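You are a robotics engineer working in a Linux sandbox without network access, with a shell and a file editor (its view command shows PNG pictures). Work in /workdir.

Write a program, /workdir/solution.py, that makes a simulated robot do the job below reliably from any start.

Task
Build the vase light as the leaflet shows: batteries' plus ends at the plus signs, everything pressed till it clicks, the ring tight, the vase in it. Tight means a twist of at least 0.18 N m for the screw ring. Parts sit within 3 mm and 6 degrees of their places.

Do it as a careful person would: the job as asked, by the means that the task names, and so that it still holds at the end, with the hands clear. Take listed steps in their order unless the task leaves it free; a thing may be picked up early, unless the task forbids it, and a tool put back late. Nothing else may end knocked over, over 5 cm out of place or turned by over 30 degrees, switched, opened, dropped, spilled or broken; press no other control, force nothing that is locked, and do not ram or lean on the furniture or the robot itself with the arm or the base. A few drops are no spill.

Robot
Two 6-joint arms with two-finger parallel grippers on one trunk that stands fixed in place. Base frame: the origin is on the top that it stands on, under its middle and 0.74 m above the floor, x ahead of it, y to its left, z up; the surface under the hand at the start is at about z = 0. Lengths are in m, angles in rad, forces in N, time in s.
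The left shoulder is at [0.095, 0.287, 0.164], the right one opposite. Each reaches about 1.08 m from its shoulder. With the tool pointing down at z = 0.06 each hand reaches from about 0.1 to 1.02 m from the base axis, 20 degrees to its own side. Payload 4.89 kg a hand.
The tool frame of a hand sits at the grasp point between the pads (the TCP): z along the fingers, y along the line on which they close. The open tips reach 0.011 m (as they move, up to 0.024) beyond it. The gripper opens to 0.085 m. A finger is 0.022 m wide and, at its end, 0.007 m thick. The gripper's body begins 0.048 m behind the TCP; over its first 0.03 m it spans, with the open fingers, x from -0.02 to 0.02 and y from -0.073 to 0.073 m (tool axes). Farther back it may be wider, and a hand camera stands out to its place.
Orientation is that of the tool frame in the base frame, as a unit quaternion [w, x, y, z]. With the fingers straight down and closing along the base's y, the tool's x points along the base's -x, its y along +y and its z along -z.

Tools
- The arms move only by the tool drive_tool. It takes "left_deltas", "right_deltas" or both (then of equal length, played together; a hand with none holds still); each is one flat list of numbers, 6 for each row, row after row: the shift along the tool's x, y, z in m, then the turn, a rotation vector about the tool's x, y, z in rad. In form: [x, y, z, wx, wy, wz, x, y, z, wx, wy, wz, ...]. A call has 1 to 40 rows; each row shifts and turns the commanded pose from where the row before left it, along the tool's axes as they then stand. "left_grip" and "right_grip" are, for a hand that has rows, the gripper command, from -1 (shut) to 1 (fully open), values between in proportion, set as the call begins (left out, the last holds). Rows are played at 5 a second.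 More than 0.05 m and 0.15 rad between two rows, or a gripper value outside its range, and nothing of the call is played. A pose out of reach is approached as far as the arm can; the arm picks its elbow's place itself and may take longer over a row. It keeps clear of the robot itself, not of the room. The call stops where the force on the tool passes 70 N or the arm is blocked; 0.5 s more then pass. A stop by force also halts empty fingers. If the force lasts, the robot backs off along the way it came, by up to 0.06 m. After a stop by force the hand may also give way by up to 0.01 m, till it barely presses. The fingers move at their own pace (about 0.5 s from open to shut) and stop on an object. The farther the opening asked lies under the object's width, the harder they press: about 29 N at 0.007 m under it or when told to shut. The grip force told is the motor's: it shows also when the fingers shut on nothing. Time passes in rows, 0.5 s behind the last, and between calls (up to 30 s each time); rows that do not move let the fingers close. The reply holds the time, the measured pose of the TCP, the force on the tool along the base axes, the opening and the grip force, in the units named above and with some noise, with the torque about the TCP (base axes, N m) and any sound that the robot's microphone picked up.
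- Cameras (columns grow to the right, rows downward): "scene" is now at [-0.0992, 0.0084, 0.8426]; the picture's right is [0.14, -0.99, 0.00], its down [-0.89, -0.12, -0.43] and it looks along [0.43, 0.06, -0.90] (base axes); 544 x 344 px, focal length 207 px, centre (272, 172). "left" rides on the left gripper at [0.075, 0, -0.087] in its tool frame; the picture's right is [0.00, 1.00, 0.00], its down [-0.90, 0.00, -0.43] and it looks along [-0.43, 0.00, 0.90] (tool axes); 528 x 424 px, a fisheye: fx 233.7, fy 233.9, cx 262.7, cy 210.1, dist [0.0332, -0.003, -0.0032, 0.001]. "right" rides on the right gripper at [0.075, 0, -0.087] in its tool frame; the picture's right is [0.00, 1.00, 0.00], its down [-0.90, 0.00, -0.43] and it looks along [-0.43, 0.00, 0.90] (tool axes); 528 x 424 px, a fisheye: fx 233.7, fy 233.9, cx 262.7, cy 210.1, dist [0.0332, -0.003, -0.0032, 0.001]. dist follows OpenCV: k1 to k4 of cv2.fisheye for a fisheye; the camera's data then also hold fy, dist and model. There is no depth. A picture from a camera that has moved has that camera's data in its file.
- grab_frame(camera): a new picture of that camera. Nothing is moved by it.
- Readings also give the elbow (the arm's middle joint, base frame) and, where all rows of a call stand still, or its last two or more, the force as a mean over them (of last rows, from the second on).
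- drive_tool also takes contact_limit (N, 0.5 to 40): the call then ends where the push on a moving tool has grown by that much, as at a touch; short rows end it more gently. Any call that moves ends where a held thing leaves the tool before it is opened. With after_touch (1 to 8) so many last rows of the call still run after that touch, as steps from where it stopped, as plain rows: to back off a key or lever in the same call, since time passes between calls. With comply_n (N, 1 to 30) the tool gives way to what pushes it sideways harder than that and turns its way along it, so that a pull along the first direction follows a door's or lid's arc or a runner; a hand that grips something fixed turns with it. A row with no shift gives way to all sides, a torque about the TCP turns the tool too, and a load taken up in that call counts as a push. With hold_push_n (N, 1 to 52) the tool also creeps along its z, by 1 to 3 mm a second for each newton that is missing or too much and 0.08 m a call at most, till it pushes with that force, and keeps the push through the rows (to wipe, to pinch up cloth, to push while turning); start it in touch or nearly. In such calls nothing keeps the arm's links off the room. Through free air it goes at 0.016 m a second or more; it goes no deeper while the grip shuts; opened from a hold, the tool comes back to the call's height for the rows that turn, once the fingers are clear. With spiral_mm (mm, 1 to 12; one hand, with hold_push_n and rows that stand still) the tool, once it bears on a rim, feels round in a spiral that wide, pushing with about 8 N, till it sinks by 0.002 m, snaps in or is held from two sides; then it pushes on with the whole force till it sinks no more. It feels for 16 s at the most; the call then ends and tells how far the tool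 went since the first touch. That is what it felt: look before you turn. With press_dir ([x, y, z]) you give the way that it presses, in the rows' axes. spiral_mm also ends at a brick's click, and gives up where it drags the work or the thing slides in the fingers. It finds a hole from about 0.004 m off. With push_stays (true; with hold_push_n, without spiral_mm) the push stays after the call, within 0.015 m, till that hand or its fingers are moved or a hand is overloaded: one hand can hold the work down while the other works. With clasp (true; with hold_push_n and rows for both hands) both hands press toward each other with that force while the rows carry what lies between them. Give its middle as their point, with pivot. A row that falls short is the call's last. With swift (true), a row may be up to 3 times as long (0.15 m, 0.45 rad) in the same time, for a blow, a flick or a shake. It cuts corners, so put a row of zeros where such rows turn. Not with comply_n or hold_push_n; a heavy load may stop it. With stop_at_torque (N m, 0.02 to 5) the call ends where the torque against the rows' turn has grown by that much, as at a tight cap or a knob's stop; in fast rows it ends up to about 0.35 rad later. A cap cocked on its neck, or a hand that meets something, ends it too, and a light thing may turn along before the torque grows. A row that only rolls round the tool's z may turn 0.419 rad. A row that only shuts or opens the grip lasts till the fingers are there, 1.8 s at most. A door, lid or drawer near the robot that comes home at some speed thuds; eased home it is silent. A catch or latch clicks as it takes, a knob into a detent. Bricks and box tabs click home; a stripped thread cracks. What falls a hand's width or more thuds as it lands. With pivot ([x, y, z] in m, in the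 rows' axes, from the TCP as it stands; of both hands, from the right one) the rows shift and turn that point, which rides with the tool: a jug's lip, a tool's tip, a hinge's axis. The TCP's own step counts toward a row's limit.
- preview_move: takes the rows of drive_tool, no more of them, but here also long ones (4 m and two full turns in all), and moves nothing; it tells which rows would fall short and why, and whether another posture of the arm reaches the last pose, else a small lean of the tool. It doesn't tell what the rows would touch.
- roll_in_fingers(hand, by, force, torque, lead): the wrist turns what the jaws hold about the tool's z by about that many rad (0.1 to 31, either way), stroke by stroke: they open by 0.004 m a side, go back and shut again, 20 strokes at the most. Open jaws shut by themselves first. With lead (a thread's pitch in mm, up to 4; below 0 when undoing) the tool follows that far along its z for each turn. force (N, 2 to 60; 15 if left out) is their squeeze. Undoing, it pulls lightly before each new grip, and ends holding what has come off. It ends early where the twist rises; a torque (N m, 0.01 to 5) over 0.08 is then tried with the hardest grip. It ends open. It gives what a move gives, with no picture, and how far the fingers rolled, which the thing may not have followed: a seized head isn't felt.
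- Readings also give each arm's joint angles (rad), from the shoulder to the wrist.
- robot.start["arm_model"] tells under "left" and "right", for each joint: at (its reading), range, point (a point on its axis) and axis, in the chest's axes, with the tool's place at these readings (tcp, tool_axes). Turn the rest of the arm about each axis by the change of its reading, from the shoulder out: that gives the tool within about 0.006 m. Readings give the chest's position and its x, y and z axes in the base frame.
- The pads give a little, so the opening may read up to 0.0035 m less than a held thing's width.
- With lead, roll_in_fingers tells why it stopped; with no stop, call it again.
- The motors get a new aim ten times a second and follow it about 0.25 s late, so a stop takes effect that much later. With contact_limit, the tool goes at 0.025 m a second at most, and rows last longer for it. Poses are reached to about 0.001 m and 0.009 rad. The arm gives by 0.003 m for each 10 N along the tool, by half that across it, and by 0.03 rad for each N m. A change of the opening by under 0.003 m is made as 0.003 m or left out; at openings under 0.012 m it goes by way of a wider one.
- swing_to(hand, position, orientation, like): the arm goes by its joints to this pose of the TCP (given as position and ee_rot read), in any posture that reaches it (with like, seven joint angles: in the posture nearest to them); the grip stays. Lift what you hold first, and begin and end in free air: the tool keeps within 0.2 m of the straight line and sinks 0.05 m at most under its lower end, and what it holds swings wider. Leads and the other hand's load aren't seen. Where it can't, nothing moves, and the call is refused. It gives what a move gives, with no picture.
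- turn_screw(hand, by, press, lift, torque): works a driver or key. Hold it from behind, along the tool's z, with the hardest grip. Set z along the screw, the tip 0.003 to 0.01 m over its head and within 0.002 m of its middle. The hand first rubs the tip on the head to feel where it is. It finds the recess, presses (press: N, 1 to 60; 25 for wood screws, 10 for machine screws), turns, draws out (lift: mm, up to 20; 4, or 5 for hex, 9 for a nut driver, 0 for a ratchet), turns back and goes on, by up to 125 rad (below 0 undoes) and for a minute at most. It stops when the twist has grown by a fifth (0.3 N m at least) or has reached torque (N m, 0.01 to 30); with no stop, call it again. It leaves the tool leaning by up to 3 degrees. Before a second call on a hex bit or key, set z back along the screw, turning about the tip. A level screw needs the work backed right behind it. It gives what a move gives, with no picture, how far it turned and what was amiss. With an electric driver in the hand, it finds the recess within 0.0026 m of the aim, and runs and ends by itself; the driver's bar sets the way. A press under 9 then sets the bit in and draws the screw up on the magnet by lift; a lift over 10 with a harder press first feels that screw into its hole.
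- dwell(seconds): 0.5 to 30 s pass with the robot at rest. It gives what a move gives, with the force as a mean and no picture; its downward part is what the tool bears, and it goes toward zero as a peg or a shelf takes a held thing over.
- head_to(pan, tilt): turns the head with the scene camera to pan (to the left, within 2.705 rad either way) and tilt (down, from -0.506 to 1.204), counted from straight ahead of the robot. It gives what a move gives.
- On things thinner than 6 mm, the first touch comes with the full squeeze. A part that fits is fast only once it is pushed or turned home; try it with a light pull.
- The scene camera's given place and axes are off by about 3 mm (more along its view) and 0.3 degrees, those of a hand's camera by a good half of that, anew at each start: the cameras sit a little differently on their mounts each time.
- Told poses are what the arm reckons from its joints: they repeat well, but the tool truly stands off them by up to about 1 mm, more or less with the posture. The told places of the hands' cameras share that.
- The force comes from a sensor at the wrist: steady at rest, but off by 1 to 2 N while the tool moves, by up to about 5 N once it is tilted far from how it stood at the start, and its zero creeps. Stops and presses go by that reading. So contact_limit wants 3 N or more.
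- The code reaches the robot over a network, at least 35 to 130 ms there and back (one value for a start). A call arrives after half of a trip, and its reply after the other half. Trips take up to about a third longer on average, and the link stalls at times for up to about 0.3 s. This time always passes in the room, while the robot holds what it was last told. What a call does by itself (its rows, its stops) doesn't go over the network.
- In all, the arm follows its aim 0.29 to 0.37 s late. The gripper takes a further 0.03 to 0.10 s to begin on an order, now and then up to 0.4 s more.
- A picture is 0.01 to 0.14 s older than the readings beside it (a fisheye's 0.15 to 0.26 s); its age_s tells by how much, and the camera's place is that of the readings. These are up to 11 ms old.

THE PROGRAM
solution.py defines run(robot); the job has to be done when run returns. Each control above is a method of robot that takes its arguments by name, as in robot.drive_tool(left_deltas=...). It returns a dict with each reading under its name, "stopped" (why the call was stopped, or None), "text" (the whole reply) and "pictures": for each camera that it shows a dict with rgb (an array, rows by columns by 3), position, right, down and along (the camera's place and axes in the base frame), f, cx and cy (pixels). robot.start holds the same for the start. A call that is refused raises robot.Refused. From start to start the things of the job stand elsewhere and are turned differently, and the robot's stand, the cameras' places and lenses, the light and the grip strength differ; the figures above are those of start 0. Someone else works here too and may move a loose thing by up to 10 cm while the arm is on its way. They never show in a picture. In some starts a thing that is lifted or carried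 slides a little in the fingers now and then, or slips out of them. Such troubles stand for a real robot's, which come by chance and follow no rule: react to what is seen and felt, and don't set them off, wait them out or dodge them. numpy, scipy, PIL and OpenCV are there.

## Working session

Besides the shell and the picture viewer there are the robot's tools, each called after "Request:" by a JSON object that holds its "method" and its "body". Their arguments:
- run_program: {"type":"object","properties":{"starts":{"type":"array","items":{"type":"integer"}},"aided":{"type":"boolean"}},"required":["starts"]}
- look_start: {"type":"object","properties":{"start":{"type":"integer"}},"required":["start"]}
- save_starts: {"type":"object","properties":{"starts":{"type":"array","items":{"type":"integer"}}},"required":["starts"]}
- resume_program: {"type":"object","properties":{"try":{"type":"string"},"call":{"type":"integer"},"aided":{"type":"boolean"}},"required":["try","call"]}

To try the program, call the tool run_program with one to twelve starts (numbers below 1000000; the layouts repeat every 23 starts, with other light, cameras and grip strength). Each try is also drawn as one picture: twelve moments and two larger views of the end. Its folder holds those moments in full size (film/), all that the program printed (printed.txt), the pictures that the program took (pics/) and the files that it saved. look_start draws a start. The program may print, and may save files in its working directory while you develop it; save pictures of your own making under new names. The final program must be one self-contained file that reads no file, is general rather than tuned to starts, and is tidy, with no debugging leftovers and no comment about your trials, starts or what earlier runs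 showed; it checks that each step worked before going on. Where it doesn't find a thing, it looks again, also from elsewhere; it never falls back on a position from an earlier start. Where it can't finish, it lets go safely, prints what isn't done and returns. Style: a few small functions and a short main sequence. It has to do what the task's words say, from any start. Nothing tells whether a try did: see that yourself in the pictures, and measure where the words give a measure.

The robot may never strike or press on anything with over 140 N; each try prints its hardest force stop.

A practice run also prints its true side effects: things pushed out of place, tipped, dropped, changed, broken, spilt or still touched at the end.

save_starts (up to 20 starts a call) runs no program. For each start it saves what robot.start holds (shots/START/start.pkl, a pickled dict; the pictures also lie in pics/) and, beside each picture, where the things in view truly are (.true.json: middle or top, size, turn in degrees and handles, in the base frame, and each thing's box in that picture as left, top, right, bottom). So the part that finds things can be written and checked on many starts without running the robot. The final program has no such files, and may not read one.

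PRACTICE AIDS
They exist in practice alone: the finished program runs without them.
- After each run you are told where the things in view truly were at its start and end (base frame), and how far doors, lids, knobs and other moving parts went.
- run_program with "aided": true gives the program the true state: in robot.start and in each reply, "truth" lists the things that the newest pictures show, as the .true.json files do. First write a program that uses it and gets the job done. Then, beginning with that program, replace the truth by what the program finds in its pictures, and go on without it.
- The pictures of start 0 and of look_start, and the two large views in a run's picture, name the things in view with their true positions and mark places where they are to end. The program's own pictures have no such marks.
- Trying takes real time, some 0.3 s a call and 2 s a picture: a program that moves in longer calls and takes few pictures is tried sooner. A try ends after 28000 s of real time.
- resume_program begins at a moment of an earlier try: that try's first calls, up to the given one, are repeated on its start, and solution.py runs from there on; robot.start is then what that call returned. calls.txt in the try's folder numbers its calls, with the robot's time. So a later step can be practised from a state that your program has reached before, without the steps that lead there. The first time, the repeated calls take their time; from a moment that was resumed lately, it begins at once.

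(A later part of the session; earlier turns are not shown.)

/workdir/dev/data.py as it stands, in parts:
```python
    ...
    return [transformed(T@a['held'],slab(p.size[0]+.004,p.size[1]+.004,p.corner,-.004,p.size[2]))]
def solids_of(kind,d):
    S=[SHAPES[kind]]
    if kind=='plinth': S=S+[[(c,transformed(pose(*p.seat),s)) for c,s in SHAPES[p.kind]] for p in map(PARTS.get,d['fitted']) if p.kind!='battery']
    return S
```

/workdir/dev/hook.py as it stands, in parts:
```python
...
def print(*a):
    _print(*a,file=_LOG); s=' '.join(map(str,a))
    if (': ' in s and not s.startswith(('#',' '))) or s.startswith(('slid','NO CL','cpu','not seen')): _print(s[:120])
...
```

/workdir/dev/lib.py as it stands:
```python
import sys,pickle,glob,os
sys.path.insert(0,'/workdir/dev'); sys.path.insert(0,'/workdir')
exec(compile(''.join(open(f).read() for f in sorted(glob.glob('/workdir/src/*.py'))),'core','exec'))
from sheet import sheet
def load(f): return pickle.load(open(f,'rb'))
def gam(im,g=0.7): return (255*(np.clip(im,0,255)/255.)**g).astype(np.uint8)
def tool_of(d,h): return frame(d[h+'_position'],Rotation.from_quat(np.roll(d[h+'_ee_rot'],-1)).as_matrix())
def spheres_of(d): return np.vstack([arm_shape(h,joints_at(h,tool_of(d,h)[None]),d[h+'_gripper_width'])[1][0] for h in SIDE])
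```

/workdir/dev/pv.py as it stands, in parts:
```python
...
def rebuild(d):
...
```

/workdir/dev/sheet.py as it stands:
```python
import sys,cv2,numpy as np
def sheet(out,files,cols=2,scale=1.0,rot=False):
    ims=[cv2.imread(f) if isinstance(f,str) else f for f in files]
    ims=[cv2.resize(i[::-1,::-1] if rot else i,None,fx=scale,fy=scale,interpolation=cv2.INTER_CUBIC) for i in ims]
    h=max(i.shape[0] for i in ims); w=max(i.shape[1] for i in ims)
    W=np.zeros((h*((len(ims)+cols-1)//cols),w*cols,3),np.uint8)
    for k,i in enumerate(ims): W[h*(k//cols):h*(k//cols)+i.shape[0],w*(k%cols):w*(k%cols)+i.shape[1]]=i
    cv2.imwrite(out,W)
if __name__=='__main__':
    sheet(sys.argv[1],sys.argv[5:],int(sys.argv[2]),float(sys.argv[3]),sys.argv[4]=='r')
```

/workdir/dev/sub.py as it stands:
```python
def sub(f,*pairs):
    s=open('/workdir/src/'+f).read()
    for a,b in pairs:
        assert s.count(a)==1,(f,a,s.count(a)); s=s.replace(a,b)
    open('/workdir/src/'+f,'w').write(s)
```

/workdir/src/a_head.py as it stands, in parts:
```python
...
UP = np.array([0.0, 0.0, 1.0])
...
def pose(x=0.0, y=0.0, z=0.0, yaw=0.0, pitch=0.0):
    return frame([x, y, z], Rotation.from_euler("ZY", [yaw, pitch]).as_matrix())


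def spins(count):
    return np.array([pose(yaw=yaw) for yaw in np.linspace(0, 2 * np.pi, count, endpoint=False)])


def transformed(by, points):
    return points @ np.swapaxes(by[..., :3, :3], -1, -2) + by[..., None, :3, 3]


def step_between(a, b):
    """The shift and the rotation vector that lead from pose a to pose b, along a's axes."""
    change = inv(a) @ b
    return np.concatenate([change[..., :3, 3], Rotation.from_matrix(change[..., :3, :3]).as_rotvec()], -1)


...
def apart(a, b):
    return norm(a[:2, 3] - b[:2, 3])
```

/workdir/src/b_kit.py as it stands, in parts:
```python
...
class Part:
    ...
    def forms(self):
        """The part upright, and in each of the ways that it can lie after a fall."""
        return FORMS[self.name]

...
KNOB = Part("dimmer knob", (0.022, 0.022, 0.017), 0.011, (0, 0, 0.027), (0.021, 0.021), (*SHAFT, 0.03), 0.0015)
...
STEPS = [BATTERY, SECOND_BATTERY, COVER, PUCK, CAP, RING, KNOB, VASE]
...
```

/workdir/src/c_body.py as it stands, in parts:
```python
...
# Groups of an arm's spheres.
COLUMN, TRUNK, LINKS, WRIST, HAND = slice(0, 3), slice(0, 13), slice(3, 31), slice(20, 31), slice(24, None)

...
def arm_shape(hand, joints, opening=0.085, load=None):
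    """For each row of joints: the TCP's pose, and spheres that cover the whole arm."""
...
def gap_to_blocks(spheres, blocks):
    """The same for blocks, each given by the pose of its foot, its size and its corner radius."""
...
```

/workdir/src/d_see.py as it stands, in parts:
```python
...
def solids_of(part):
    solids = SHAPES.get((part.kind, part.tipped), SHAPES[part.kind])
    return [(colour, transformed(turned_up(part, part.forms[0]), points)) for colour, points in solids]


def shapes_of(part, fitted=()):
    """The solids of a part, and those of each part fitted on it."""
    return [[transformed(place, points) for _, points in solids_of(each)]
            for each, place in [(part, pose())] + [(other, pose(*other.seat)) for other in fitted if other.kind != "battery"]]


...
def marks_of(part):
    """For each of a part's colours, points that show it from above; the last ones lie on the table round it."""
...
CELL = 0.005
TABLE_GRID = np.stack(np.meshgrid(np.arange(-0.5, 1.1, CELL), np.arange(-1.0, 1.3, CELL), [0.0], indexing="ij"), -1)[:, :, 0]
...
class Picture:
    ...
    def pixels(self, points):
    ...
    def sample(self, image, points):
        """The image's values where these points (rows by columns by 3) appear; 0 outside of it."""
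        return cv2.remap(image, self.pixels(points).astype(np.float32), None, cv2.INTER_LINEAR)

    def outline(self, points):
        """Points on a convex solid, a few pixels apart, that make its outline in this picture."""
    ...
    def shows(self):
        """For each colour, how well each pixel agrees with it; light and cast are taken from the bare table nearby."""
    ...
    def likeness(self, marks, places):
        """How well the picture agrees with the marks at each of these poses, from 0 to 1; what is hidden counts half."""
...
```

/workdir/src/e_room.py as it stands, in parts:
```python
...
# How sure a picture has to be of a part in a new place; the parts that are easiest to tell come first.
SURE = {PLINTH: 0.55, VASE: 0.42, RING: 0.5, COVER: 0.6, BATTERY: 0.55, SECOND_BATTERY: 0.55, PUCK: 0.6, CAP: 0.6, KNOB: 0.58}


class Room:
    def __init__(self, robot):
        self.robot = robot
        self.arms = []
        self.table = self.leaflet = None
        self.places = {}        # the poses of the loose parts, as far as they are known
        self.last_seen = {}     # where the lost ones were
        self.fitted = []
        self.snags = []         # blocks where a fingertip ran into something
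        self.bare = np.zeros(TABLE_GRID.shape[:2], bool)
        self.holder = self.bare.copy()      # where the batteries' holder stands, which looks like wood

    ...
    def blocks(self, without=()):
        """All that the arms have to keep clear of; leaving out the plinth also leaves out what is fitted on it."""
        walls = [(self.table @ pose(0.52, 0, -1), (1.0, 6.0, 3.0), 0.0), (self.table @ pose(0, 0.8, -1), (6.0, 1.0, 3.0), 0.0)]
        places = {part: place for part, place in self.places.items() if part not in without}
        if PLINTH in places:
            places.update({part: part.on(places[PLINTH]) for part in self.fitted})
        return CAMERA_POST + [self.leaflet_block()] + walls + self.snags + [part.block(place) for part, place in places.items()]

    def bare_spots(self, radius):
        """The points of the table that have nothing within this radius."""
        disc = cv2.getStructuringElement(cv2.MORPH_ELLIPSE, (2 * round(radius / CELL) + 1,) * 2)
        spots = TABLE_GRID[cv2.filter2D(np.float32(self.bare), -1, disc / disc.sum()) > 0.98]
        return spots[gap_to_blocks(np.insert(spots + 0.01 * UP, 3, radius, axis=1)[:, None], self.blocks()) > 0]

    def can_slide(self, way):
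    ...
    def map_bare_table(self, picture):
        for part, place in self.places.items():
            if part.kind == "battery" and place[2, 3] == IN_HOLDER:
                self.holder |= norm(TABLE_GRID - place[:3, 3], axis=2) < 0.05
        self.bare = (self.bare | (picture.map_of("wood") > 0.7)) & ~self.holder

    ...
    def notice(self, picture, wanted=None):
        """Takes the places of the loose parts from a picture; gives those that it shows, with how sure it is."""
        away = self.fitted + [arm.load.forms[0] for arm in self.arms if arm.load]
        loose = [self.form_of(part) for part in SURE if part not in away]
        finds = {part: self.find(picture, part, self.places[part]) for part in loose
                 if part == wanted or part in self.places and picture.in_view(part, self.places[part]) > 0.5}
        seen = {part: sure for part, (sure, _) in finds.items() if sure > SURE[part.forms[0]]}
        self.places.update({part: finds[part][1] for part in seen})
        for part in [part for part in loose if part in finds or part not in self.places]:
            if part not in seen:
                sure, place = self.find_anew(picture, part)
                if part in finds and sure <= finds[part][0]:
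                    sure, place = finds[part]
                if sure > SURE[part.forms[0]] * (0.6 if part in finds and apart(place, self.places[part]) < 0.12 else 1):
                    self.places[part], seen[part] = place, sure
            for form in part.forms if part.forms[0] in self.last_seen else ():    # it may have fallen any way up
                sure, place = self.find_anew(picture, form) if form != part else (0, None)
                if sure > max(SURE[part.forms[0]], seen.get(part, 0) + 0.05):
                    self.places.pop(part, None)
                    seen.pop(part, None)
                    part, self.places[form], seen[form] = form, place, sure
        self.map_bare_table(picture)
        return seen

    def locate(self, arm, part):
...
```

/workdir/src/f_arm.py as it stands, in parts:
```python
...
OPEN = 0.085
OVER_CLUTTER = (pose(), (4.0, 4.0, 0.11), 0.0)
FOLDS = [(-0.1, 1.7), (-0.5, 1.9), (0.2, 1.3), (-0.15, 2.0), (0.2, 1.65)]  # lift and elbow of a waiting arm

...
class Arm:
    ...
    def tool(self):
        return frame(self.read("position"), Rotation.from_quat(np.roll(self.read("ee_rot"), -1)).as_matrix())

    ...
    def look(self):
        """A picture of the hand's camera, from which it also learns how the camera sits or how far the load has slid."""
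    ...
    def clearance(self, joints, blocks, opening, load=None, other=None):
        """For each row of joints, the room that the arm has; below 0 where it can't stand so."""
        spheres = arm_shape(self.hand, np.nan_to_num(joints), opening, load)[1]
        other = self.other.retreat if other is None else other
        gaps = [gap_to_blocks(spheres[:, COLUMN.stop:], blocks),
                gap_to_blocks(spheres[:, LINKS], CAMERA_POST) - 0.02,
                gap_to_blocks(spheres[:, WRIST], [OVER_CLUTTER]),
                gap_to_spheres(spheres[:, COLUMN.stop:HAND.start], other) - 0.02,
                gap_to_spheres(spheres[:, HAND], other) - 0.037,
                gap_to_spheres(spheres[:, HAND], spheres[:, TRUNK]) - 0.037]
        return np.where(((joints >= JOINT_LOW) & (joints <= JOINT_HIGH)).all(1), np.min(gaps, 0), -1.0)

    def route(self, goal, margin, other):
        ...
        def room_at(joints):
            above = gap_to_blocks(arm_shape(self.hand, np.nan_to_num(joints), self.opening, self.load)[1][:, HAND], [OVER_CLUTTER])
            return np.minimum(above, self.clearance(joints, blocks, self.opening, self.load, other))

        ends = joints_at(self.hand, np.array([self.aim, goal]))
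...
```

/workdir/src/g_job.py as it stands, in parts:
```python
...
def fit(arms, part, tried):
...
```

Request:
{"method": "run_program", "body": {"starts": [309,301,302,308,311,245], "aided": true}}

```text
start 309: the program ran to its end; ended at 979 s after 512 calls; force stops 0; side effects: none; picture: runs/031_start309/film.png
truly, at the start (base frame, m): walnut plinth middle [0.397, 0.303, 0.021], turned 16.0 degrees; diffuser cap middle [0.194, 0.365, 0.008], turned -25.0 degrees; orange bud vase middle [0.282, 0.136, 0.058], turned -24.0 degrees; battery middle [0.618, 0.396, 0.015], turned -144.0 degrees; battery middle [0.582, 0.37, 0.015], turned -144.0 degrees; battery cover middle [0.612, 0.56, 0.01], turned 152.0 degrees; lamp puck middle [0.031, 0.125, 0.012], turned 8.0 degrees; screw ring middle [0.089, 0.273, 0.016], turned -88.0 degrees; dimmer knob middle [0.301, 0.503, 0.009], turned -23.0 degrees; leaflet middle [0.525, -0.01, 0.133], turned -132.0 degrees
truly, at the end (base frame, m): walnut plinth middle [0.397, 0.303, 0.021], turned 16.0 degrees; diffuser cap middle [0.346, 0.524, 0.008], turned 6.0 degrees; orange bud vase middle [0.282, 0.136, 0.058], turned -24.0 degrees; battery middle [0.618, 0.396, 0.015], turned -144.0 degrees; battery middle [0.582, 0.37, 0.015], turned -144.0 degrees; battery cover middle [0.612, 0.56, 0.01], turned 152.0 degrees; lamp puck middle [-0.09, 0.228, 0.012], turned -20.0 degrees; screw ring middle [0.006, 0.155, 0.016], turned -42.0 degrees; dimmer knob middle [0.363, 0.414, 0.011], turned 113.0 degrees; leaflet middle [0.525, -0.01, 0.133], turned -132.0 degrees; dome nut middle [-0.107, -0.048, 0.009], turned -135.0 degrees; corner post middle [-0.057, -0.106, 0.054], turned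 -135.0 degrees; dome nut middle [-0.146, -0.087, 0.009], turned -135.0 degrees; corner post middle [-0.092, -0.141, 0.054], turned -135.0 degrees; dome nut middle [-0.185, -0.126, 0.009], turned -135.0 degrees; post holder middle [-0.11, -0.159, 0.012], turned -135.0 degrees
not seen dimmer knob
not seen dimmer knob
not seen dimmer knob
dimmer knob: the dimmer knob is not in the fingers
not seen diffuser cap
not seen diffuser cap
not seen diffuser cap
not seen diffuser cap
not seen diffuser cap
not seen diffuser cap
cpu 55.7

start 301: the program ran to its end; ended at 1001 s after 515 calls; force stops 0; side effects: none; picture: runs/031_start301/film.png
truly, at the start (base frame, m): walnut plinth middle [0.179, -0.071, 0.021], turned -161.0 degrees; diffuser cap middle [0.162, -0.364, 0.008], turned 15.0 degrees; orange bud vase middle [0.355, -0.116, 0.058], turned -180.0 degrees; battery middle [0.214, 0.216, 0.015], turned -82.0 degrees; battery middle [0.22, 0.172, 0.015], turned -82.0 degrees; battery cover middle [0.326, 0.136, 0.01], turned 167.0 degrees; lamp puck middle [0.33, -0.3, 0.012], turned -126.0 degrees; screw ring middle [0.314, -0.369, 0.016], turned -177.0 degrees; dimmer knob middle [0.078, 0.289, 0.009], turned 45.0 degrees; leaflet middle [0.559, -0.285, 0.133], turned -78.0 degrees
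truly, at the end (base frame, m): walnut plinth middle [0.179, -0.071, 0.021], turned -161.0 degrees; diffuser cap middle [0.107, -0.227, 0.008], turned 117.0 degrees; orange bud vase middle [0.355, -0.116, 0.058], turned -180.0 degrees; battery middle [0.214, 0.216, 0.015], turned -82.0 degrees; battery middle [0.22, 0.172, 0.015], turned -82.0 degrees; battery cover middle [0.326, 0.136, 0.01], turned 167.0 degrees; lamp puck middle [0.389, -0.511, 0.016], turned -74.0 degrees; screw ring middle [0.364, -0.414, 0.016], turned 14.0 degrees; dimmer knob middle [0.026, 0.18, 0.009], turned 98.0 degrees; corner post middle [0.284, -0.582, 0.055], turned -90.0 degrees; corner post middle [0.284, -0.623, 0.054], turned -90.0 degrees; corner post middle [0.285, -0.673, 0.054], turned -90.0 degrees; post holder middle [0.284, -0.649, 0.012], turned -90.0 degrees; lantern roof middle [0.41, -0.67, 0.028], turned -90.0 degrees; dome nut middle [0.208, -0.56, 0.009], turned -90.0 degrees; dome nut middle [0.208, -0.615, 0.009], turned -90.0 degrees
not seen dimmer knob
not seen dimmer knob
not seen dimmer knob
not seen dimmer knob
not seen dimmer knob
not seen dimmer knob
not seen lamp puck
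not seen lamp puck
lamp puck: the lamp puck is not in the fingers
lamp puck: the lamp puck is nowhere to be seen
lamp puck: the lamp puck is nowhere to be seen
lamp puck: the lamp puck is nowhere to be seen
lamp puck: the lamp puck is nowhere to be seen
lamp puck: the lamp puck is nowhere to be seen
not seen diffuser cap
not seen diffuser cap
not seen diffuser cap
not seen diffuser cap
not seen diffuser cap
not seen diffuser cap
diffuser cap: something is in the way under the diffuser cap
diffuser cap: the diffuser cap is not in the fingers
cpu 77.5

start 302: the program ran to its end; ended at 1072 s after 581 calls; force stops 0; side effects: none; picture: runs/031_start302/film.png
truly, at the start (base frame, m): walnut plinth middle [0.5, 0.378, 0.021], turned 144.0 degrees; diffuser cap middle [0.405, 0.142, 0.008], turned 142.0 degrees; orange bud vase middle [0.213, 0.16, 0.058], turned 147.0 degrees; battery middle [0.581, 0.548, 0.015], turned -116.0 degrees; battery middle [0.562, 0.508, 0.015], turned -116.0 degrees; battery cover middle [0.32, 0.469, 0.01], turned 126.0 degrees; lamp puck middle [0.313, 0.256, 0.012], turned 126.0 degrees; screw ring middle [0.116, 0.076, 0.016], turned 75.0 degrees; dimmer knob middle [0.404, 0.559, 0.009], turned -18.0 degrees; leaflet middle [0.484, -0.04, 0.133], turned -146.0 degrees; cell holder middle [0.572, 0.529, 0.006], turned -116.0 degrees
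truly, at the end (base frame, m): walnut plinth middle [0.5, 0.378, 0.021], turned 144.0 degrees; diffuser cap middle [0.35, 0.091, 0.008], turned -49.0 degrees; orange bud vase middle [0.214, 0.16, 0.058], turned 147.0 degrees; battery middle [0.581, 0.548, 0.015], turned -116.0 degrees; battery middle [0.562, 0.508, 0.015], turned -116.0 degrees; battery cover middle [0.32, 0.469, 0.01], turned 126.0 degrees; lamp puck middle [0.499, 0.169, 0.012], turned -78.0 degrees; screw ring middle [-0.049, 0.174, 0.016], turned -62.0 degrees; dimmer knob middle [0.305, 0.607, 0.009], turned -95.0 degrees; leaflet middle [0.484, -0.04, 0.133], turned -146.0 degrees; dome nut middle [-0.107, -0.048, 0.009], turned -135.0 degrees; dome nut middle [-0.146, -0.087, 0.009], turned -135.0 degrees; corner post middle [-0.057, -0.106, 0.054], turned -135.0 degrees; dome nut middle [-0.185, -0.126, 0.009], turned -135.0 degrees; corner post middle [-0.092, -0.141, 0.054], turned -135.0 degrees; post holder middle [-0.11, -0.159, 0.012], turned -135.0 degrees
not seen dimmer knob
not seen dimmer knob
not seen dimmer knob
not seen dimmer knob
not seen dimmer knob
not seen dimmer knob
not seen diffuser cap
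not seen diffuser cap
not seen diffuser cap
not seen diffuser cap
not seen diffuser cap
not seen diffuser cap
cpu 52.8

start 308: the program ran to its end; ended at 939 s after 500 calls; force stops 0; side effects: none; picture: runs/031_start308/film.png
truly, at the start (base frame, m): walnut plinth middle [0.36, 0.372, 0.021], turned 112.0 degrees; diffuser cap middle [0.263, 0.148, 0.008], turned -89.0 degrees; orange bud vase middle [0.107, 0.117, 0.058], turned 28.0 degrees; battery middle [0.562, 0.536, 0.015], turned -112.0 degrees; battery middle [0.546, 0.496, 0.015], turned -112.0 degrees; battery cover middle [0.291, 0.622, 0.01], turned -86.0 degrees; lamp puck middle [0.135, 0.264, 0.012], turned -41.0 degrees; screw ring middle [0.026, 0.252, 0.016], turned 161.0 degrees; dimmer knob middle [0.494, 0.424, 0.009], turned -66.0 degrees; leaflet middle [0.503, -0.033, 0.133], turned -140.0 degrees; cell holder middle [0.554, 0.517, 0.006], turned -112.0 degrees
truly, at the end (base frame, m): walnut plinth middle [0.36, 0.372, 0.021], turned 112.0 degrees; diffuser cap middle [0.309, 0.171, 0.008], turned -65.0 degrees; orange bud vase middle [0.107, 0.117, 0.058], turned 28.0 degrees; battery middle [0.562, 0.536, 0.015], turned -112.0 degrees; battery middle [0.546, 0.496, 0.015], turned -112.0 degrees; lamp puck middle [0.405, 0.152, 0.012], turned 83.0 degrees; screw ring middle [-0.199, 0.08, 0.016], turned -158.0 degrees; dome nut middle [-0.185, -0.126, 0.009], turned -135.0 degrees; dome nut middle [-0.146, -0.087, 0.009], turned -135.0 degrees; dome nut middle [-0.224, -0.165, 0.009], turned -135.0 degrees; dome nut middle [-0.107, -0.048, 0.009], turned -135.0 degrees; corner post middle [-0.127, -0.177, 0.054], turned -135.0 degrees; corner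 post middle [-0.092, -0.141, 0.054], turned -135.0 degrees; post holder middle [-0.11, -0.159, 0.012], turned -135.0 degrees; corner post middle [-0.057, -0.106, 0.054], turned -135.0 degrees; lantern roof middle [-0.042, -0.269, 0.028], turned -135.0 degrees
not seen dimmer knob
not seen dimmer knob
not seen dimmer knob
not seen dimmer knob
not seen dimmer knob
not seen dimmer knob
not seen dimmer knob
not seen dimmer knob
not seen dimmer knob
not seen dimmer knob
not seen dimmer knob
not seen dimmer knob
not seen diffuser cap
not seen diffuser cap
not seen diffuser cap
not seen diffuser cap
not seen diffuser cap
not seen diffuser cap
screw ring: the right arm finds no free way
screw ring: the right arm finds no free way
cpu 78.1

start 311: the program ran to its end; ended at 796 s after 440 calls; force stops 0; side effects: none; picture: runs/031_start311/film.png
truly, at the start (base frame, m): walnut plinth middle [0.23, -0.274, 0.021], turned -4.0 degrees; diffuser cap middle [0.287, -0.483, 0.008], turned 149.0 degrees; orange bud vase middle [0.411, -0.393, 0.058], turned 126.0 degrees; battery middle [0.069, 0.192, 0.015], turned -37.0 degrees; battery middle [0.104, 0.165, 0.015], turned -37.0 degrees; battery cover middle [0.163, -0.047, 0.01], turned -120.0 degrees; lamp puck middle [0.452, -0.241, 0.012], turned 20.0 degrees; screw ring middle [0.441, -0.484, 0.016], turned 127.0 degrees; dimmer knob middle [0.082, -0.173, 0.009], turned -163.0 degrees; leaflet middle [0.538, -0.012, 0.133], turned -38.0 degrees; corner post middle [0.601, -0.552, 0.054], turned -45.0 degrees; corner post middle [0.636, -0.587, 0.054], turned -45.0 degrees; dome nut middle [0.543, -0.602, 0.009], turned -45.0 degrees; dome nut middle [0.582, -0.641, 0.009], turned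 -45.0 degrees; corner post middle [0.672, -0.622, 0.054], turned -45.0 degrees; post holder middle [0.654, -0.605, 0.012], turned -45.0 degrees
truly, at the end (base frame, m): walnut plinth middle [0.23, -0.274, 0.021], turned -4.0 degrees; diffuser cap middle [0.31, -0.615, 0.008], turned 59.0 degrees; orange bud vase middle [0.411, -0.393, 0.058], turned 126.0 degrees; battery middle [0.069, 0.192, 0.015], turned -37.0 degrees; battery middle [0.104, 0.165, 0.015], turned -37.0 degrees; battery cover middle [0.163, -0.047, 0.01], turned -120.0 degrees; lamp puck middle [0.484, -0.209, 0.012], turned -66.0 degrees; screw ring middle [0.504, -0.469, 0.016], turned -115.0 degrees; dimmer knob middle [0.314, -0.109, 0.009], turned -38.0 degrees; corner post middle [0.606, -0.557, 0.055], turned -45.0 degrees; corner post middle [0.636, -0.587, 0.054], turned -45.0 degrees; corner post middle [0.672, -0.622, 0.054], turned -45.0 degrees; post holder middle [0.654, -0.605, 0.012], turned -45.0 degrees; dome nut middle [0.543, -0.602, 0.009], turned -45.0 degrees; lantern roof middle [0.764, -0.537, 0.028], turned -45.0 degrees; dome nut middle [0.582, -0.641, 0.009], turned -45.0 degrees
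not seen dimmer knob
not seen dimmer knob
not seen dimmer knob
not seen dimmer knob
not seen dimmer knob
not seen dimmer knob
dimmer knob: the dimmer knob is not in the fingers
not seen dimmer knob
not seen dimmer knob
not seen dimmer knob
not seen dimmer knob
not seen dimmer knob
not seen dimmer knob
not seen lamp puck
not seen diffuser cap
not seen diffuser cap
not seen diffuser cap
not seen diffuser cap
not seen diffuser cap
not seen diffuser cap
diffuser cap: the diffuser cap is not in the fingers
cpu 43.9

start 245: the program ran to its end; ended at 984 s after 550 calls; force stops 1, the hardest at 70 N; side effects: ln post holder tipped; ln post0 tipped; ln post1 tipped; ln post2 tipped; ln post3 tipped; ln post3 was pushed out of place; picture: runs/031_start245/film.png
truly, at the start (base frame, m): walnut plinth middle [0.342, 0.338, 0.021], turned 148.0 degrees; diffuser cap middle [0.056, 0.103, 0.008], turned -130.0 degrees; orange bud vase middle [0.338, 0.107, 0.058], turned -160.0 degrees; battery middle [0.493, 0.432, 0.015], turned -96.0 degrees; battery middle [0.488, 0.388, 0.015], turned -96.0 degrees; battery cover middle [0.584, 0.51, 0.01], turned 57.0 degrees; lamp puck middle [0.252, 0.046, 0.012], turned 179.0 degrees; screw ring middle [0.171, 0.299, 0.016], turned 102.0 degrees; dimmer knob middle [0.437, 0.691, 0.009], turned 164.0 degrees; leaflet middle [0.482, 0.012, 0.133], turned -139.0 degrees; cell holder middle [0.491, 0.411, 0.006], turned -96.0 degrees
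truly, at the end (base frame, m): walnut plinth middle [0.342, 0.338, 0.021], turned 148.0 degrees; diffuser cap middle [-0.004, 0.173, 0.008], turned -141.0 degrees; orange bud vase middle [0.338, 0.106, 0.058], turned -160.0 degrees; battery middle [0.493, 0.432, 0.015], turned -96.0 degrees; battery middle [0.488, 0.388, 0.015], turned -96.0 degrees; battery cover middle [0.584, 0.51, 0.01], turned 57.0 degrees; lamp puck middle [0.126, 0.159, 0.012], turned -168.0 degrees; screw ring middle [0.175, -0.156, 0.016], turned 66.0 degrees; corner post middle [0.001, -0.158, 0.021], turned -132.0 degrees; corner post middle [-0.025, -0.189, 0.021], turned -118.0 degrees; dome nut middle [-0.107, -0.048, 0.009], turned -135.0 degrees; post holder middle [-0.085, -0.182, 0.031], turned -131.0 degrees; corner post middle [-0.07, -0.227, 0.046], turned -131.0 degrees; dome nut middle [-0.146, -0.087, 0.009], turned -135.0 degrees; lantern roof middle [-0.042, -0.269, 0.028], turned -135.0 degrees; leaflet middle [0.482, 0.012, 0.133], turned -139.0 degrees
not seen dimmer knob
not seen dimmer knob
not seen dimmer knob
not seen dimmer knob
not seen dimmer knob
not seen dimmer knob
not seen dimmer knob
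not seen dimmer knob
not seen dimmer knob
not seen dimmer knob
not seen dimmer knob
not seen dimmer knob
dimmer knob: the dimmer knob is not in the fingers
not seen lamp puck
lamp puck: the left hand did not arrive
not seen lamp puck
lamp puck: the left hand did not arrive
not seen diffuser cap
not seen diffuser cap
not seen diffuser cap
not seen diffuser cap
not seen diffuser cap
not seen diffuser cap
screw ring: the right hand did not arrive
screw ring: something is in the way under the screw ring
cpu 56.8
```

```bash
cd /workdir/dev; cat > nb.py <<'E'
from lib import *
import json
own=('plinth','cap','vase','battery','cover','puck','ring','knob')
L={}
for s in range(60):
    for f in glob.glob(f'/workdir/shots/{s}/pics/*.true.json'):
        T=json.load(open(f)); T=T if isinstance(T,list) else T.get('things') or list(T.values())[0]
        for t in T: L.setdefault(s%23,{})[t['name'],tuple(np.round(t['centre'],1))]=t
for d in glob.glob('/workdir/runs/0[23]*_start*'):
    s=int(d.split('start')[1])%23
    for f in sorted(glob.glob(d+'/p*.pkl'))[::3]:
        for t in load(f)['truth']:
            if t['name'].split()[-1] not in own and '031_start245' not in d: L[s].setdefault((t['name'],tuple(np.round(t['centre'],1))),t)
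for s in sorted(L):
    O=[t for t in L[s].values() if t['name'].split()[-1] in own]; N=[t for t in L[s].values() if t['name'].split()[-1] not in own and t['name'] not in('leaflet','cell holder')]
    P=np.array([t['centre'][:2] for t in O]); out=[]
    for tall in (0,.06):
        n=[t for t in N if t['foot_top_z'][1]>tall]
        if n:
            D=cdist(P,[t['centre'][:2] for t in n]); i,j=np.unravel_index(D.argmin(),D.shape); out.append(f"{D.min():.2f} {O[i]['name'].split()[-1]}-{n[j]['name']} top{n[j]['foot_top_z'][1]}")
    print(s,out)
print({t['name']:(t['size'],t['foot_top_z']) for s in L for t in L[s].values() if t['name'].split()[-1] not in own})
E
python3 nb.py
```

```text
Traceback (most recent call last):
  File "/workdir/dev/nb.py", line 12, in <module>
    for t in load(f)['truth']:
             ~~~~~~~^^^^^^^^^
TypeError: list indices must be integers or slices, not str
```

```bash
cd /workdir/dev; sed -i "s#/p\*.pkl#/p[0-9]*.pkl#" nb.py; python3 nb.py
```

```text
0 ['0.27 vase-corner post top0.1', '0.27 vase-corner post top0.1']
1 ['0.21 vase-dome nut top0.018', '0.25 vase-corner post top0.1']
2 ['0.20 cap-dome nut top0.018', '0.25 ring-corner post top0.1']
3 ['0.25 ring-corner post top0.1', '0.25 ring-corner post top0.1']
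4 ['0.24 vase-corner post top0.1', '0.24 vase-corner post top0.1']
5 ['0.15 vase-dome nut top0.018', '0.18 vase-corner post top0.1']
6 ['0.18 vase-dome nut top0.018', '0.20 vase-corner post top0.1']
7 ['0.18 vase-corner post top0.1', '0.18 vase-corner post top0.1']
8 ['0.21 vase-corner post top0.1', '0.21 vase-corner post top0.1']
9 ['0.27 vase-dome nut top0.018', '0.28 vase-corner post top0.1']
10 ['0.22 puck-dome nut top0.018', '0.25 puck-corner post top0.1']
11 ['0.19 ring-dome nut top0.018', '0.24 ring-corner post top0.1']
12 ['0.16 ring-dome nut top0.018', '0.22 ring-corner post top0.1']
13 ['0.28 ring-dome nut top0.018', '0.30 ring-corner post top0.1']
14 ['0.22 puck-corner post top0.1', '0.22 puck-corner post top0.1']
15 ['0.24 cap-corner post top0.1', '0.24 cap-corner post top0.1']
16 ['0.25 vase-corner post top0.1', '0.25 vase-corner post top0.1']
17 ['0.24 puck-corner post top0.1', '0.24 puck-corner post top0.1']
18 ['0.26 vase-corner post top0.1', '0.26 vase-corner post top0.1']
19 ['0.22 ring-corner post top0.1', '0.22 ring-corner post top0.1']
20 ['0.21 puck-dome nut top0.018', '0.24 puck-corner post top0.1']
21 ['0.16 cap-dome nut top0.018', '0.18 cap-corner post top0.1']
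22 ['0.27 cap-dome nut top0.018']
{'leaflet': ([0.42, 0.193, 0.265], [0.0, 0.265]), 'cell holder': ([0.09, 0.072, 0.011], [0.0, 0.011]), 'corner post': ([0.018, 0.018, 0.092], [0.008, 0.1]), 'lantern roof': ([0.124, 0.124, 0.055], [0.0, 0.055]), 'post holder': ([0.196, 0.06, 0.024], [0.0, 0.024]), 'dome nut': ([0.019, 0.019, 0.018], [0.0, 0.018]), 'lantern base': ([0.132, 0.132, 0.121], [0.0, 0.121]), 'blue pane': ([0.078, 0.004, 0.09], [0.008, 0.098]), 'pane holder': ([0.216, 0.13, 0.03], [0.0, 0.03]), 'candle cup': ([0.046, 0.046, 0.026], [0.0, 0.026])}
```

```bash
cd /workdir/dev; python3 - <<'E'
from sub import sub
sub('c_body.py',("slice(20, 31)","slice(20, 35)"))
sub('f_arm.py',("gap_to_blocks(spheres[:, WRIST], [OVER_CLUTTER]),","self.room.gap_to_strange(spheres[:, WRIST]),"),
("OVER_CLUTTER = (pose(), (4.0, 4.0, 0.11), 0.0)\n",""),
("""            above = gap_to_blocks(arm_shape(self.hand, np.nan_to_num(joints), self.opening, self.load)[1][:, HAND], [OVER_CLUTTER])
            return np.minimum(above, self.clearance(joints, blocks, self.opening, self.load, other))
""","""            hand = arm_shape(self.hand, np.nan_to_num(joints), self.opening, self.load)[1][:, HAND]
            above = (hand[..., 2] - hand[..., 3]).min(1) - CLUTTER_HEIGHT
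            return np.minimum(above, self.clearance(joints, blocks, self.opening, self.load, other))
"""))
sub('e_room.py',("""CAP: 0.6, KNOB: 0.58}
""","""CAP: 0.6, KNOB: 0.58}
CLUTTER_HEIGHT = 0.11
OWN_GROUND = 0.17   # this far round the kit's parts, nothing else stands on the table
"""),
("""        self.last_seen = {}     # where the lost ones were
""","""        self.first_seen = {}    # where they stood at first
        self.last_seen = {}     # where the lost ones were
"""),
("""    def bare_spots(self, radius):
        \"\"\"The points of the table that have nothing within this radius.\"\"\"
        disc = cv2.getStructuringElement(cv2.MORPH_ELLIPSE, (2 * round(radius / CELL) + 1,) * 2)
        spots = TABLE_GRID[cv2.filter2D(np.float32(self.bare), -1, disc / disc.sum()) > 0.98]
        return spots[gap_to_blocks(np.insert(spots + 0.01 * UP, 3, radius, axis=1)[:, None], self.blocks()) > 0]
""","""    def gap_to_strange(self, spheres):
        \"\"\"For each set of spheres, the smallest gap to what may stand beyond the kit's own ground.\"\"\"
        inside = np.max([OWN_GROUND - norm(spheres[..., :2] - place[:2, 3], axis=-1) for place in self.first_seen.values()]
                        + [spheres[..., 2] - CLUTTER_HEIGHT], axis=0)
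        return (inside - spheres[..., 3]).min(-1)

    def bare_spots(self, radius):
        \"\"\"The points on the kit's own ground that have nothing within this radius.\"\"\"
        disc = cv2.getStructuringElement(cv2.MORPH_ELLIPSE, (2 * round(radius / CELL) + 1,) * 2)
        spots = TABLE_GRID[cv2.filter2D(np.float32(self.bare), -1, disc / disc.sum()) > 0.98]
        spheres = np.insert(spots + 0.01 * UP, 3, radius, axis=1)[:, None]
        return spots[(gap_to_blocks(spheres, self.blocks()) > 0) & (self.gap_to_strange(spheres) > 0.01)]
"""),
("""        self.map_bare_table(picture)
        return seen
""","""        self.first_seen = {part.forms[0]: self.places[part] for part in seen} | self.first_seen
        self.map_bare_table(picture)
        return seen
"""))
E
cat > fdat.py <<'E'
# close, steep views of the round parts with their true form
from pv import *
import pickle
out=[]
for f in sorted(glob.glob('/workdir/runs/03[01]*/p[0-9]*.pkl')+glob.glob('/workdir/runs/029*/p[0-9]*.pkl')+glob.glob('/workdir/runs/028*/p[0-9]*.pkl')+glob.glob('/workdir/runs/026*/p[0-9]*.pkl')):
    d=load(f)
    if d['camera']=='scene' or d['pic']['position'][2]>.215: continue
    for kind in ('knob','puck','cap','ring'):
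        ts=[t for t in d['truth'] if t['name'].split()[-1]==kind]
        if not ts or abs(ts[0]['foot_top_z'][0])>.007 or any(kind in (a['load'] or '') for a in d['arms'].values()): continue
        t=ts[0]; true={0:0,90:1,180:2}.get(int(round(t['tilt']/10))*10)
        T=pose(*t['centre'][:2]); tool=tool_of(d['pose'],d['camera'])
        if true is None or apart(tool,T)>.05 or tool[2,2]>-.95: continue
        out.append((kind,true,f,T))
pickle.dump(out,open('/tmp/fdat.pkl','wb'))
from collections import Counter
print(sorted(Counter((o[0],o[1]) for o in out).items()))
E
python3 fdat.py
```

```text
[(('cap', 0), 21), (('cap', 1), 21), (('cap', 2), 11), (('knob', 0), 29), (('knob', 1), 26), (('knob', 2), 32), (('puck', 0), 30), (('puck', 1), 25), (('puck', 2), 10), (('ring', 0), 25), (('ring', 1), 16), (('ring', 2), 7)]
```

```bash
cd /workdir/dev; cat > fev.py <<'E'
from pv import *
import pickle
D=pickle.load(open('/tmp/fdat.pkl','rb')); rng=np.random.default_rng(0); res=[]
def fence(P,form,place,w):
    pts=solids_of(form)[0][1]; img=1-P.shows['wood']
    rim=P.outline(transformed(place,pts)); c=transformed(place,pts).mean(0); s=c-P.camera[:3,3]; s/=norm(s)
    o=rim-c; o-=np.outer(o@s,s); o*=w/norm(o,axis=1)[:,None]
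    i,u=P.sample(img,np.array([rim-o,rim+o])); return (i*(1-u)).mean()
def full(P,form,place):
    import __main__
    out=[]
    for pts in shapes_of(form)[0]:
        pts=transformed(place,pts); q=np.vstack([pts,pts.mean(0)-[0,0,0]]); 
        ring=P.outline(pts); at=P.pixels(ring); n=(np.roll(at,1,0)-np.roll(at,-1,0))[:,::-1]*[1,-1]; n/=norm(n,axis=1)[:,None]+1e-9
        off=np.arange(-4,4.1,.2); ac=(at[:,None]+off[:,None]*n[:,None]).T[::-1]
        pr=np.stack([map_coordinates(P.rgb[...,c],ac,prefilter=False) for c in range(3)],-1); sl=np.gradient(pr,off,axis=0)
        ch=np.dstack([np.cross(pr,sl)/norm(pr.mean(0)+1,axis=1)[:,None],.2*sl]); st=norm(np.roll(ch,1,1)+ch+np.roll(ch,-1,1),axis=2)
        out.append(np.exp(-off[st.argmax(0)]**2/2).mean())
    return out
for kind,true,f,T in D:
    if kind not in sys.argv[1].split(','): continue
    d=load(f); room,arm=rebuild(d); P=arm.look(); part=[p for p in STEPS if p.kind==kind][0]; G=T@pose(*rng.normal(0,.0015,2)); row=[]
    for form in part.forms:
        c=[]
        for sp in spins(1 if form.is_round else 16):
            pl,sup=P.fit(shapes_of(form),G@sp,[.004,.004,0,0,0,0 if form.is_round else .2])
            c.append(dict(pl=pl,sup=sup,like=P.likeness(marks_of(form),pl[None])[0],f1=fence(P,form,pl,.001),full=full(P,form,pl)))
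        row.append(c)
    res.append((kind,true,f,T,row))
pickle.dump(res,open('/tmp/fev_'+sys.argv[1][:3]+'.pkl','wb'))
E
cat > fsc.py <<'E'
import pickle,numpy as np,sys
res=pickle.load(open('/tmp/fev_kno.pkl','rb'))+pickle.load(open('/tmp/fev_puc.pkl','rb'))
for name in sys.argv[1:]:
  print('==',name); fn=eval('lambda sup,like,f1,full,**k:'+name)
  for kind in ('knob','puck','cap','ring'):
    o=[]
    for true in range(3):
        S=np.array([[max(fn(**c) for c in cs) for cs in r[4]] for r in res if r[0]==kind and r[1]==true]); lead=S[:,true]-np.delete(S,true,1).max(1)
        o.append(f"{np.median(S,0).round(2)} {(lead>0).sum()}/{len(S)} min{lead.min():.2f}")
    print(kind,' | '.join(o))
E
export OMP_NUM_THREADS=1 OPENBLAS_NUM_THREADS=1; time (python3 fev.py knob,cap & python3 fev.py puck,ring; wait); python3 fsc.py 'sup*like' 'f1' 'full[0]' 'np.mean(full)*like' 'like'
```

```text
Traceback (most recent call last):
  File "/workdir/dev/fev.py", line 27, in <module>
    c.append(dict(pl=pl,sup=sup,like=P.likeness(marks_of(form),pl[None])[0],f1=fence(P,form,pl,.001),full=full(P,form,pl)))
                                                                               ~~~~~^^^^^^^^^^^^^^^^
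  File "/workdir/dev/fev.py", line 5, in fence
    pts=solids_of(form)[0][1]; img=1-P.shows['wood']
        ~~~~~~~~~^^^^^^
TypeError: solids_of() missing 1 required positional argument: 'd'
Traceback (most recent call last):
  File "/workdir/dev/fev.py", line 27, in <module>
    c.append(dict(pl=pl,sup=sup,like=P.likeness(marks_of(form),pl[None])[0],f1=fence(P,form,pl,.001),full=full(P,form,pl)))
                                                                               ~~~~~^^^^^^^^^^^^^^^^
  File "/workdir/dev/fev.py", line 5, in fence
    pts=solids_of(form)[0][1]; img=1-P.shows['wood']
        ~~~~~~~~~^^^^^^
TypeError: solids_of() missing 1 required positional argument: 'd'

real	0m1.357s
user	0m1.773s
sys	0m0.326s
Traceback (most recent call last):
  File "/workdir/dev/fsc.py", line 2, in <module>
    res=pickle.load(open('/tmp/fev_kno.pkl','rb'))+pickle.load(open('/tmp/fev_puc.pkl','rb'))
                    ~~~~^^^^^^^^^^^^^^^^^^^^^^^^^
FileNotFoundError: [Errno 2] No such file or directory: '/tmp/fev_kno.pkl'
```

```bash
cd /workdir/dev; grep -n "solids_of" data.py lib.py | head -3; sed -i 's/def solids_of(/def solids_of_case(/; s/\bsolids_of(\([a-z]*\),d)/solids_of_case(\1,d)/g' data.py; head -12 lib.py; export OMP_NUM_THREADS=1 OPENBLAS_NUM_THREADS=1; time (python3 fev.py knob,cap & python3 fev.py puck,ring; wait); python3 fsc.py 'sup*like' 'f1' 'full[0]' 'np.mean(full)*like' 'like'
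```

```text
data.py:65:def solids_of(kind,d):
import sys,pickle,glob,os
sys.path.insert(0,'/workdir/dev'); sys.path.insert(0,'/workdir')
exec(compile(''.join(open(f).read() for f in sorted(glob.glob('/workdir/src/*.py'))),'core','exec'))
from sheet import sheet
def load(f): return pickle.load(open(f,'rb'))
def gam(im,g=0.7): return (255*(np.clip(im,0,255)/255.)**g).astype(np.uint8)
def tool_of(d,h): return frame(d[h+'_position'],Rotation.from_quat(np.roll(d[h+'_ee_rot'],-1)).as_matrix())
def spheres_of(d): return np.vstack([arm_shape(h,joints_at(h,tool_of(d,h)[None]),d[h+'_gripper_width'])[1][0] for h in SIDE])
== sup*like
knob [0.92 0.64 0.22] 29/29 min0.11 | [0.72 0.9  0.21] 26/26 min0.02 | [0.9  0.54 0.61] 0/32 min-0.50
puck [0.93 0.4  0.77] 30/30 min0.03 | [0.13 0.81 0.4 ] 25/25 min0.06 | [0.22 0.48 0.89] 10/10 min0.20
cap [0.96 0.41 0.23] 21/21 min0.27 | [0.24 0.9  0.13] 21/21 min0.45 | [0.81 0.39 0.72] 0/11 min-0.22
ring [0.78 0.32 0.56] 25/25 min0.03 | [0.21 0.79 0.21] 16/16 min0.36 | [0.41 0.25 0.53] 7/7 min0.02
== f1
knob [0.79 0.64 0.76] 20/29 min-0.10 | [0.47 0.72 0.52] 24/26 min-0.07 | [0.8  0.66 0.85] 21/32 min-0.26
puck [0.61 0.42 0.77] 0/30 min-0.21 | [0.4  0.55 0.41] 25/25 min0.01 | [0.76 0.48 0.88] 10/10 min0.08
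cap [0.63 0.22 0.74] 0/21 min-0.16 | [0.16 0.46 0.15] 21/21 min0.13 | [0.32 0.25 0.45] 11/11 min0.00
ring [0.6  0.36 0.66] 0/25 min-0.11 | [0.14 0.68 0.17] 16/16 min0.35 | [0.56 0.34 0.65] 7/7 min0.04
== full[0]
knob [0.92 0.56 0.63] 29/29 min0.15 | [0.54 0.9  0.53] 23/26 min-0.15 | [0.8  0.6  0.62] 0/32 min-0.24
puck [0.83 0.44 0.79] 24/30 min-0.06 | [0.45 0.76 0.44] 25/25 min0.08 | [0.89 0.39 0.89] 2/10 min-0.14
cap [0.84 0.4  0.8 ] 18/21 min-0.07 | [0.27 0.88 0.28] 21/21 min0.45 | [0.91 0.37 0.91] 3/11 min-0.03
ring [0.68 0.35 0.68] 19/25 min-0.03 | [0.27 0.84 0.28] 16/16 min0.37 | [0.68 0.32 0.69] 7/7 min0.01
== np.mean(full)*like
knob [0.83 0.51 0.18] 29/29 min0.16 | [0.5  0.82 0.15] 26/26 min0.08 | [0.7  0.48 0.57] 0/32 min-0.25
puck [0.86 0.32 0.64] 29/30 min-0.02 | [0.1  0.65 0.36] 25/25 min0.07 | [0.19 0.37 0.85] 10/10 min0.31
cap [0.8  0.33 0.18] 21/21 min0.24 | [0.2  0.81 0.11] 21/21 min0.49 | [0.71 0.26 0.67] 0/11 min-0.16
ring [0.65 0.26 0.35] 25/25 min0.03 | [0.2  0.74 0.19] 16/16 min0.35 | [0.35 0.19 0.39] 7/7 min0.03
== like
knob [0.92 0.94 0.4 ] 2/29 min-0.07 | [0.92 0.94 0.38] 25/26 min-0.00 | [0.9  0.86 0.8 ] 4/32 min-0.24
puck [0.96 0.75 0.82] 30/30 min0.03 | [0.3  0.86 0.8 ] 22/25 min-0.03 | [0.34 0.95 0.96] 10/10 min0.00
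cap [0.96 0.9  0.23] 21/21 min0.00 | [0.74 0.92 0.38] 21/21 min0.08 | [0.81 0.76 0.72] 0/11 min-0.22
ring [0.85 0.75 0.85] 18/25 min-0.04 | [0.8  0.88 0.78] 16/16 min0.01 | [0.65 0.59 0.7 ] 2/7 min-0.07
real	1m6.742s
user	2m0.456s
sys	0m0.790s
```

```bash
cd /workdir/dev; cat > fsd.py <<'E'
from data import *
res=pickle.load(open('/tmp/fev_kno.pkl','rb'))+pickle.load(open('/tmp/fev_puc.pkl','rb'))
W={("knob",2):2.0,("cap",2):1.6,("puck",2):.8,("ring",2):1.05}
for kind in ('knob','puck','cap','ring'):
    o=[]
    for true in range(3):
        S=np.array([[W.get((kind,k),1)*max(c['sup']*c['like'] for c in cs) for k,cs in enumerate(r[4])] for r in res if r[0]==kind and r[1]==true]); lead=S[:,true]-np.delete(S,true,1).max(1)
        o.append(f"{(lead>0).sum()}/{len(S)} {np.sort(lead)[:3]} low {S[:,true].min():.2f}")
    print(kind,' | '.join(o)); o={}
    for r in res:
        if r[0]==kind and r[1]==1 and '031' in r[2]:
            c=max(r[4][1],key=lambda c:c['sup']*c['like']); b=[v for k,v in load(r[2])['places'].items() if kind in k][0]
            o.setdefault(r[2].split('/')[-2][-3:],[]).append('%d(%.1f)'%(np.degrees(step_between(b,c['pl'])[5]),apart(c['pl'],r[3])*1000))
    print('   ',' '.join(k+': '+' '.join(v) for k,v in o.items()))
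E
python3 fsd.py; cd ..; for s in 309 301 311 245; do grep -B7 -E "^[a-z ]*: .*(fingers|in the way)" runs/031_start$s/log.txt | grep -vE "settle|^--" | sed 's/; the commanded pose.*//; s/^ *//; s/, /,/g' | cut -c1-150 | head -14; echo; done
```

```text
knob 29/29 [0.11 0.19 0.19] low 0.84 | 26/26 [0.02 0.02 0.03] low 0.79 | 30/32 [-0.1  -0.05  0.05] low 0.81
    245: 0(0.2) 0(0.2) -87(1.1) -84(1.1) 301: 177(1.0) 3(3.5) 4(0.7) 5(0.4) 302: -178(0.5) -178(0.7) -178(0.4) -179(1.0) -179(0.9) 9(0.2) 8(0.3) 9(0.3) -1(0.4) 2(0.6) 308: 3(0.7) 3(0.5) 309: -179(1.0) -178(1.1) 1(0.7) 0(0.5) 311: -179(0.7) -178(0.3)
puck 30/30 [0.2  0.21 0.21] low 0.67 | 25/25 [0.14 0.22 0.27] low 0.42 | 10/10 [0.06 0.09 0.17] low 0.55
seen kno~[0.84](0.5 -0.0 -90.0d)
#130 t220 l move<home_in<take n3 [0.3775,0.4334,0.0596] F [-0.3,3.5,-1.6] w 0.0359 0.0
#134 t227 l feel<lower<take n12 [0.3714,0.4633,0.0276] F [-0.4,2.7,-1.8] w 0.0359 0.1
#135 t228 l take<turn_up<step n1 [0.3706,0.463,0.0277] F [-0.3,3.0,-1.7] w 0.0 20.3
dimmer knob: the dimmer knob is not in the fingers

#176 pic right lamp puck ['home_in','take','turn_up']
seen rin(-0.4 1.9) puc~[0.74](0.7 1.0 90.8d)
#177 t341 r move<home_in<take n3 [0.3911,-0.5188,0.0563] F [-1.2,-0.5,0.4] w 0.0455 0.0
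#180 t347 r feel<lower<take n12 [0.3825,-0.487,0.0266] F [-1.0,-0.7,0.5] w 0.0455 0.1
#181 t349 r take<turn_up<step n1 [0.3824,-0.4871,0.0267] F [-1.3,-0.4,1.2] w 0.0231 27.6
lamp puck: the lamp puck is not in the fingers
#291 t591 l feel<lower<take n12 [0.172,-0.3588,0.0255] F [-0.9,0.6,0.7] w 0.0543 0.1
#292 t593 l take<turn_up<step n1 [0.172,-0.3588,0.0254] F [-1.0,0.3,0.9] w 0.0405 28.0
#293 t595 l move<turn_up<step n6 [0.2705,-0.3025,0.1249] F [-1.0,0.1,0.7] w 0.0405 27.8
#294 t602 l travel<set_down<turn_up n27 [0.3252,-0.4514,0.1436] F [0.0,-0.2,0.1] w 0.0405 27.7
#295 t604 l move<set_down<turn_up n6 [0.278,-0.5375,0.0652] F [1.1,3.1,2.3] w 0.0405 27.5
#296 t605 l feel<lower<set_down n16 [0.2774,-0.5374,0.055] F [0.8,0.2,1.9] w 0.0405 28.1 stopped in row 6 (left hand): the force on the tool changed b
#297 t606 l feel<lower<set_down n12 [0.2775,-0.5373,0.0549] F [0.4,-0.6,2.3] w 0.0405 27.5 stopped in row 3 (left hand): the force on the tool changed
diffuser cap: something is in the way under the diffuser cap

#31 t55 l feel<lower<take n12 [0.0918,-0.1777,0.0274] F [1.3,-0.8,-1.3] w 0.034 0.0
#32 t56 l take<turn_up<step n1 [0.0918,-0.1778,0.0275] F [1.2,-1.2,-1.3] w 0.0212 41.7
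#33 t58 l move<turn_up<step n6 [0.1808,-0.2292,0.1371] F [0.5,-0.5,-1.5] w 0.0212 42.7
#34 t64 l travel<set_down<turn_up n26 [0.1143,-0.151,0.1272] F [0.1,-1.7,-0.1] w 0.0 33.7 heard: thud stopped in row 24 (left hand): the held thing le
dimmer knob: the dimmer knob is not in the fingers
#262 t473 r feel<lower<take n12 [0.2967,-0.5628,0.0332] F [0.0,-1.0,0.9] w 0.0531 0.1
#263 t475 r take<turn_up<step n1 [0.2967,-0.5628,0.0331] F [0.0,-1.1,0.8] w 0.04 43.0
#264 t477 r move<turn_up<step n6 [0.3675,-0.4888,0.1433] F [0.0,-0.8,-0.2] w 0.04 42.3
#265 t484 r travel<set_down<turn_up n33 [0.4167,-0.5953,0.1205] F [0.1,-1.8,0.5] w 0.04 42.6
#266 t486 r move<set_down<turn_up n6 [0.3075,-0.5804,0.0523] F [0.3,-1.8,0.3] w 0.0 32.8 stopped in row 6 (right hand): the held thing left the tool
diffuser cap: the diffuser cap is not in the fingers

seen kno~[0.78](-0.8 1.5 89.3d)
#110 t189 l move<home_in<take n3 [0.437,0.6967,0.0603] F [-2.9,1.2,-1.6] w 0.0353 0.0
#114 t196 l feel<lower<take n12 [0.468,0.6941,0.0275] F [-3.3,1.0,-2.1] w 0.0353 0.0
#115 t197 l take<turn_up<step n1 [0.468,0.6941,0.0274] F [-3.0,1.2,-1.8] w 0.017 37.7
dimmer knob: the dimmer knob is not in the fingers
screw ring: the right hand did not arrive
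#537 t960 r rise<back_off<step n6 [0.0752,-0.1529,0.1984] F [2.4,1.7,-2.1] w 0.0552 37.5 stops so far: 1,the hardest at 70 N
#538 t962 r travel<set_down<put_back n6 [-0.0611,-0.1428,0.1253] F [2.9,2.2,-2.2] w 0.0552 37.8 stops so far: 1,the hardest at 70 N
#539 t963 r travel<set_down<put_back n3 [-0.0608,-0.1427,0.1289] F [2.7,1.7,-1.8] w 0.0552 37.5 stops so far: 1,the hardest at 70 N
#540 t965 r move<set_down<put_back n6 [0.0466,-0.1357,0.063] F [-2.4,2.2,5.7] w 0.0552 37.9 stops so far: 1,the hardest at 70 N
#541 t966 r feel<lower<set_down n16 [0.0463,-0.1348,0.0614] F [1.9,2.1,-1.8] w 0.0552 38.1 stops so far: 1,the hardest at 70 N stopped in row 3 (right
#542 t968 r feel<lower<set_down n16 [0.0458,-0.135,0.0605] F [2.0,2.0,0.7] w 0.0552 37.8 stops so far: 1,the hardest at 70 N stopped in row 3 (right h
screw ring: something is in the way under the screw ring
Traceback (most recent call last):
  File "/workdir/dev/fsd.py", line 12, in <module>
    c=max(r[4][1],key=lambda c:c['sup']*c['like']); b=[v for k,v in load(r[2])['places'].items() if kind in k][0]
                                                      ~~~~~~~~~~~~~~~~~~~~~~~~~~~~~~~~~~~~~~~~~~~~~~~~~~~~~~~~^^^
IndexError: list index out of range
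```

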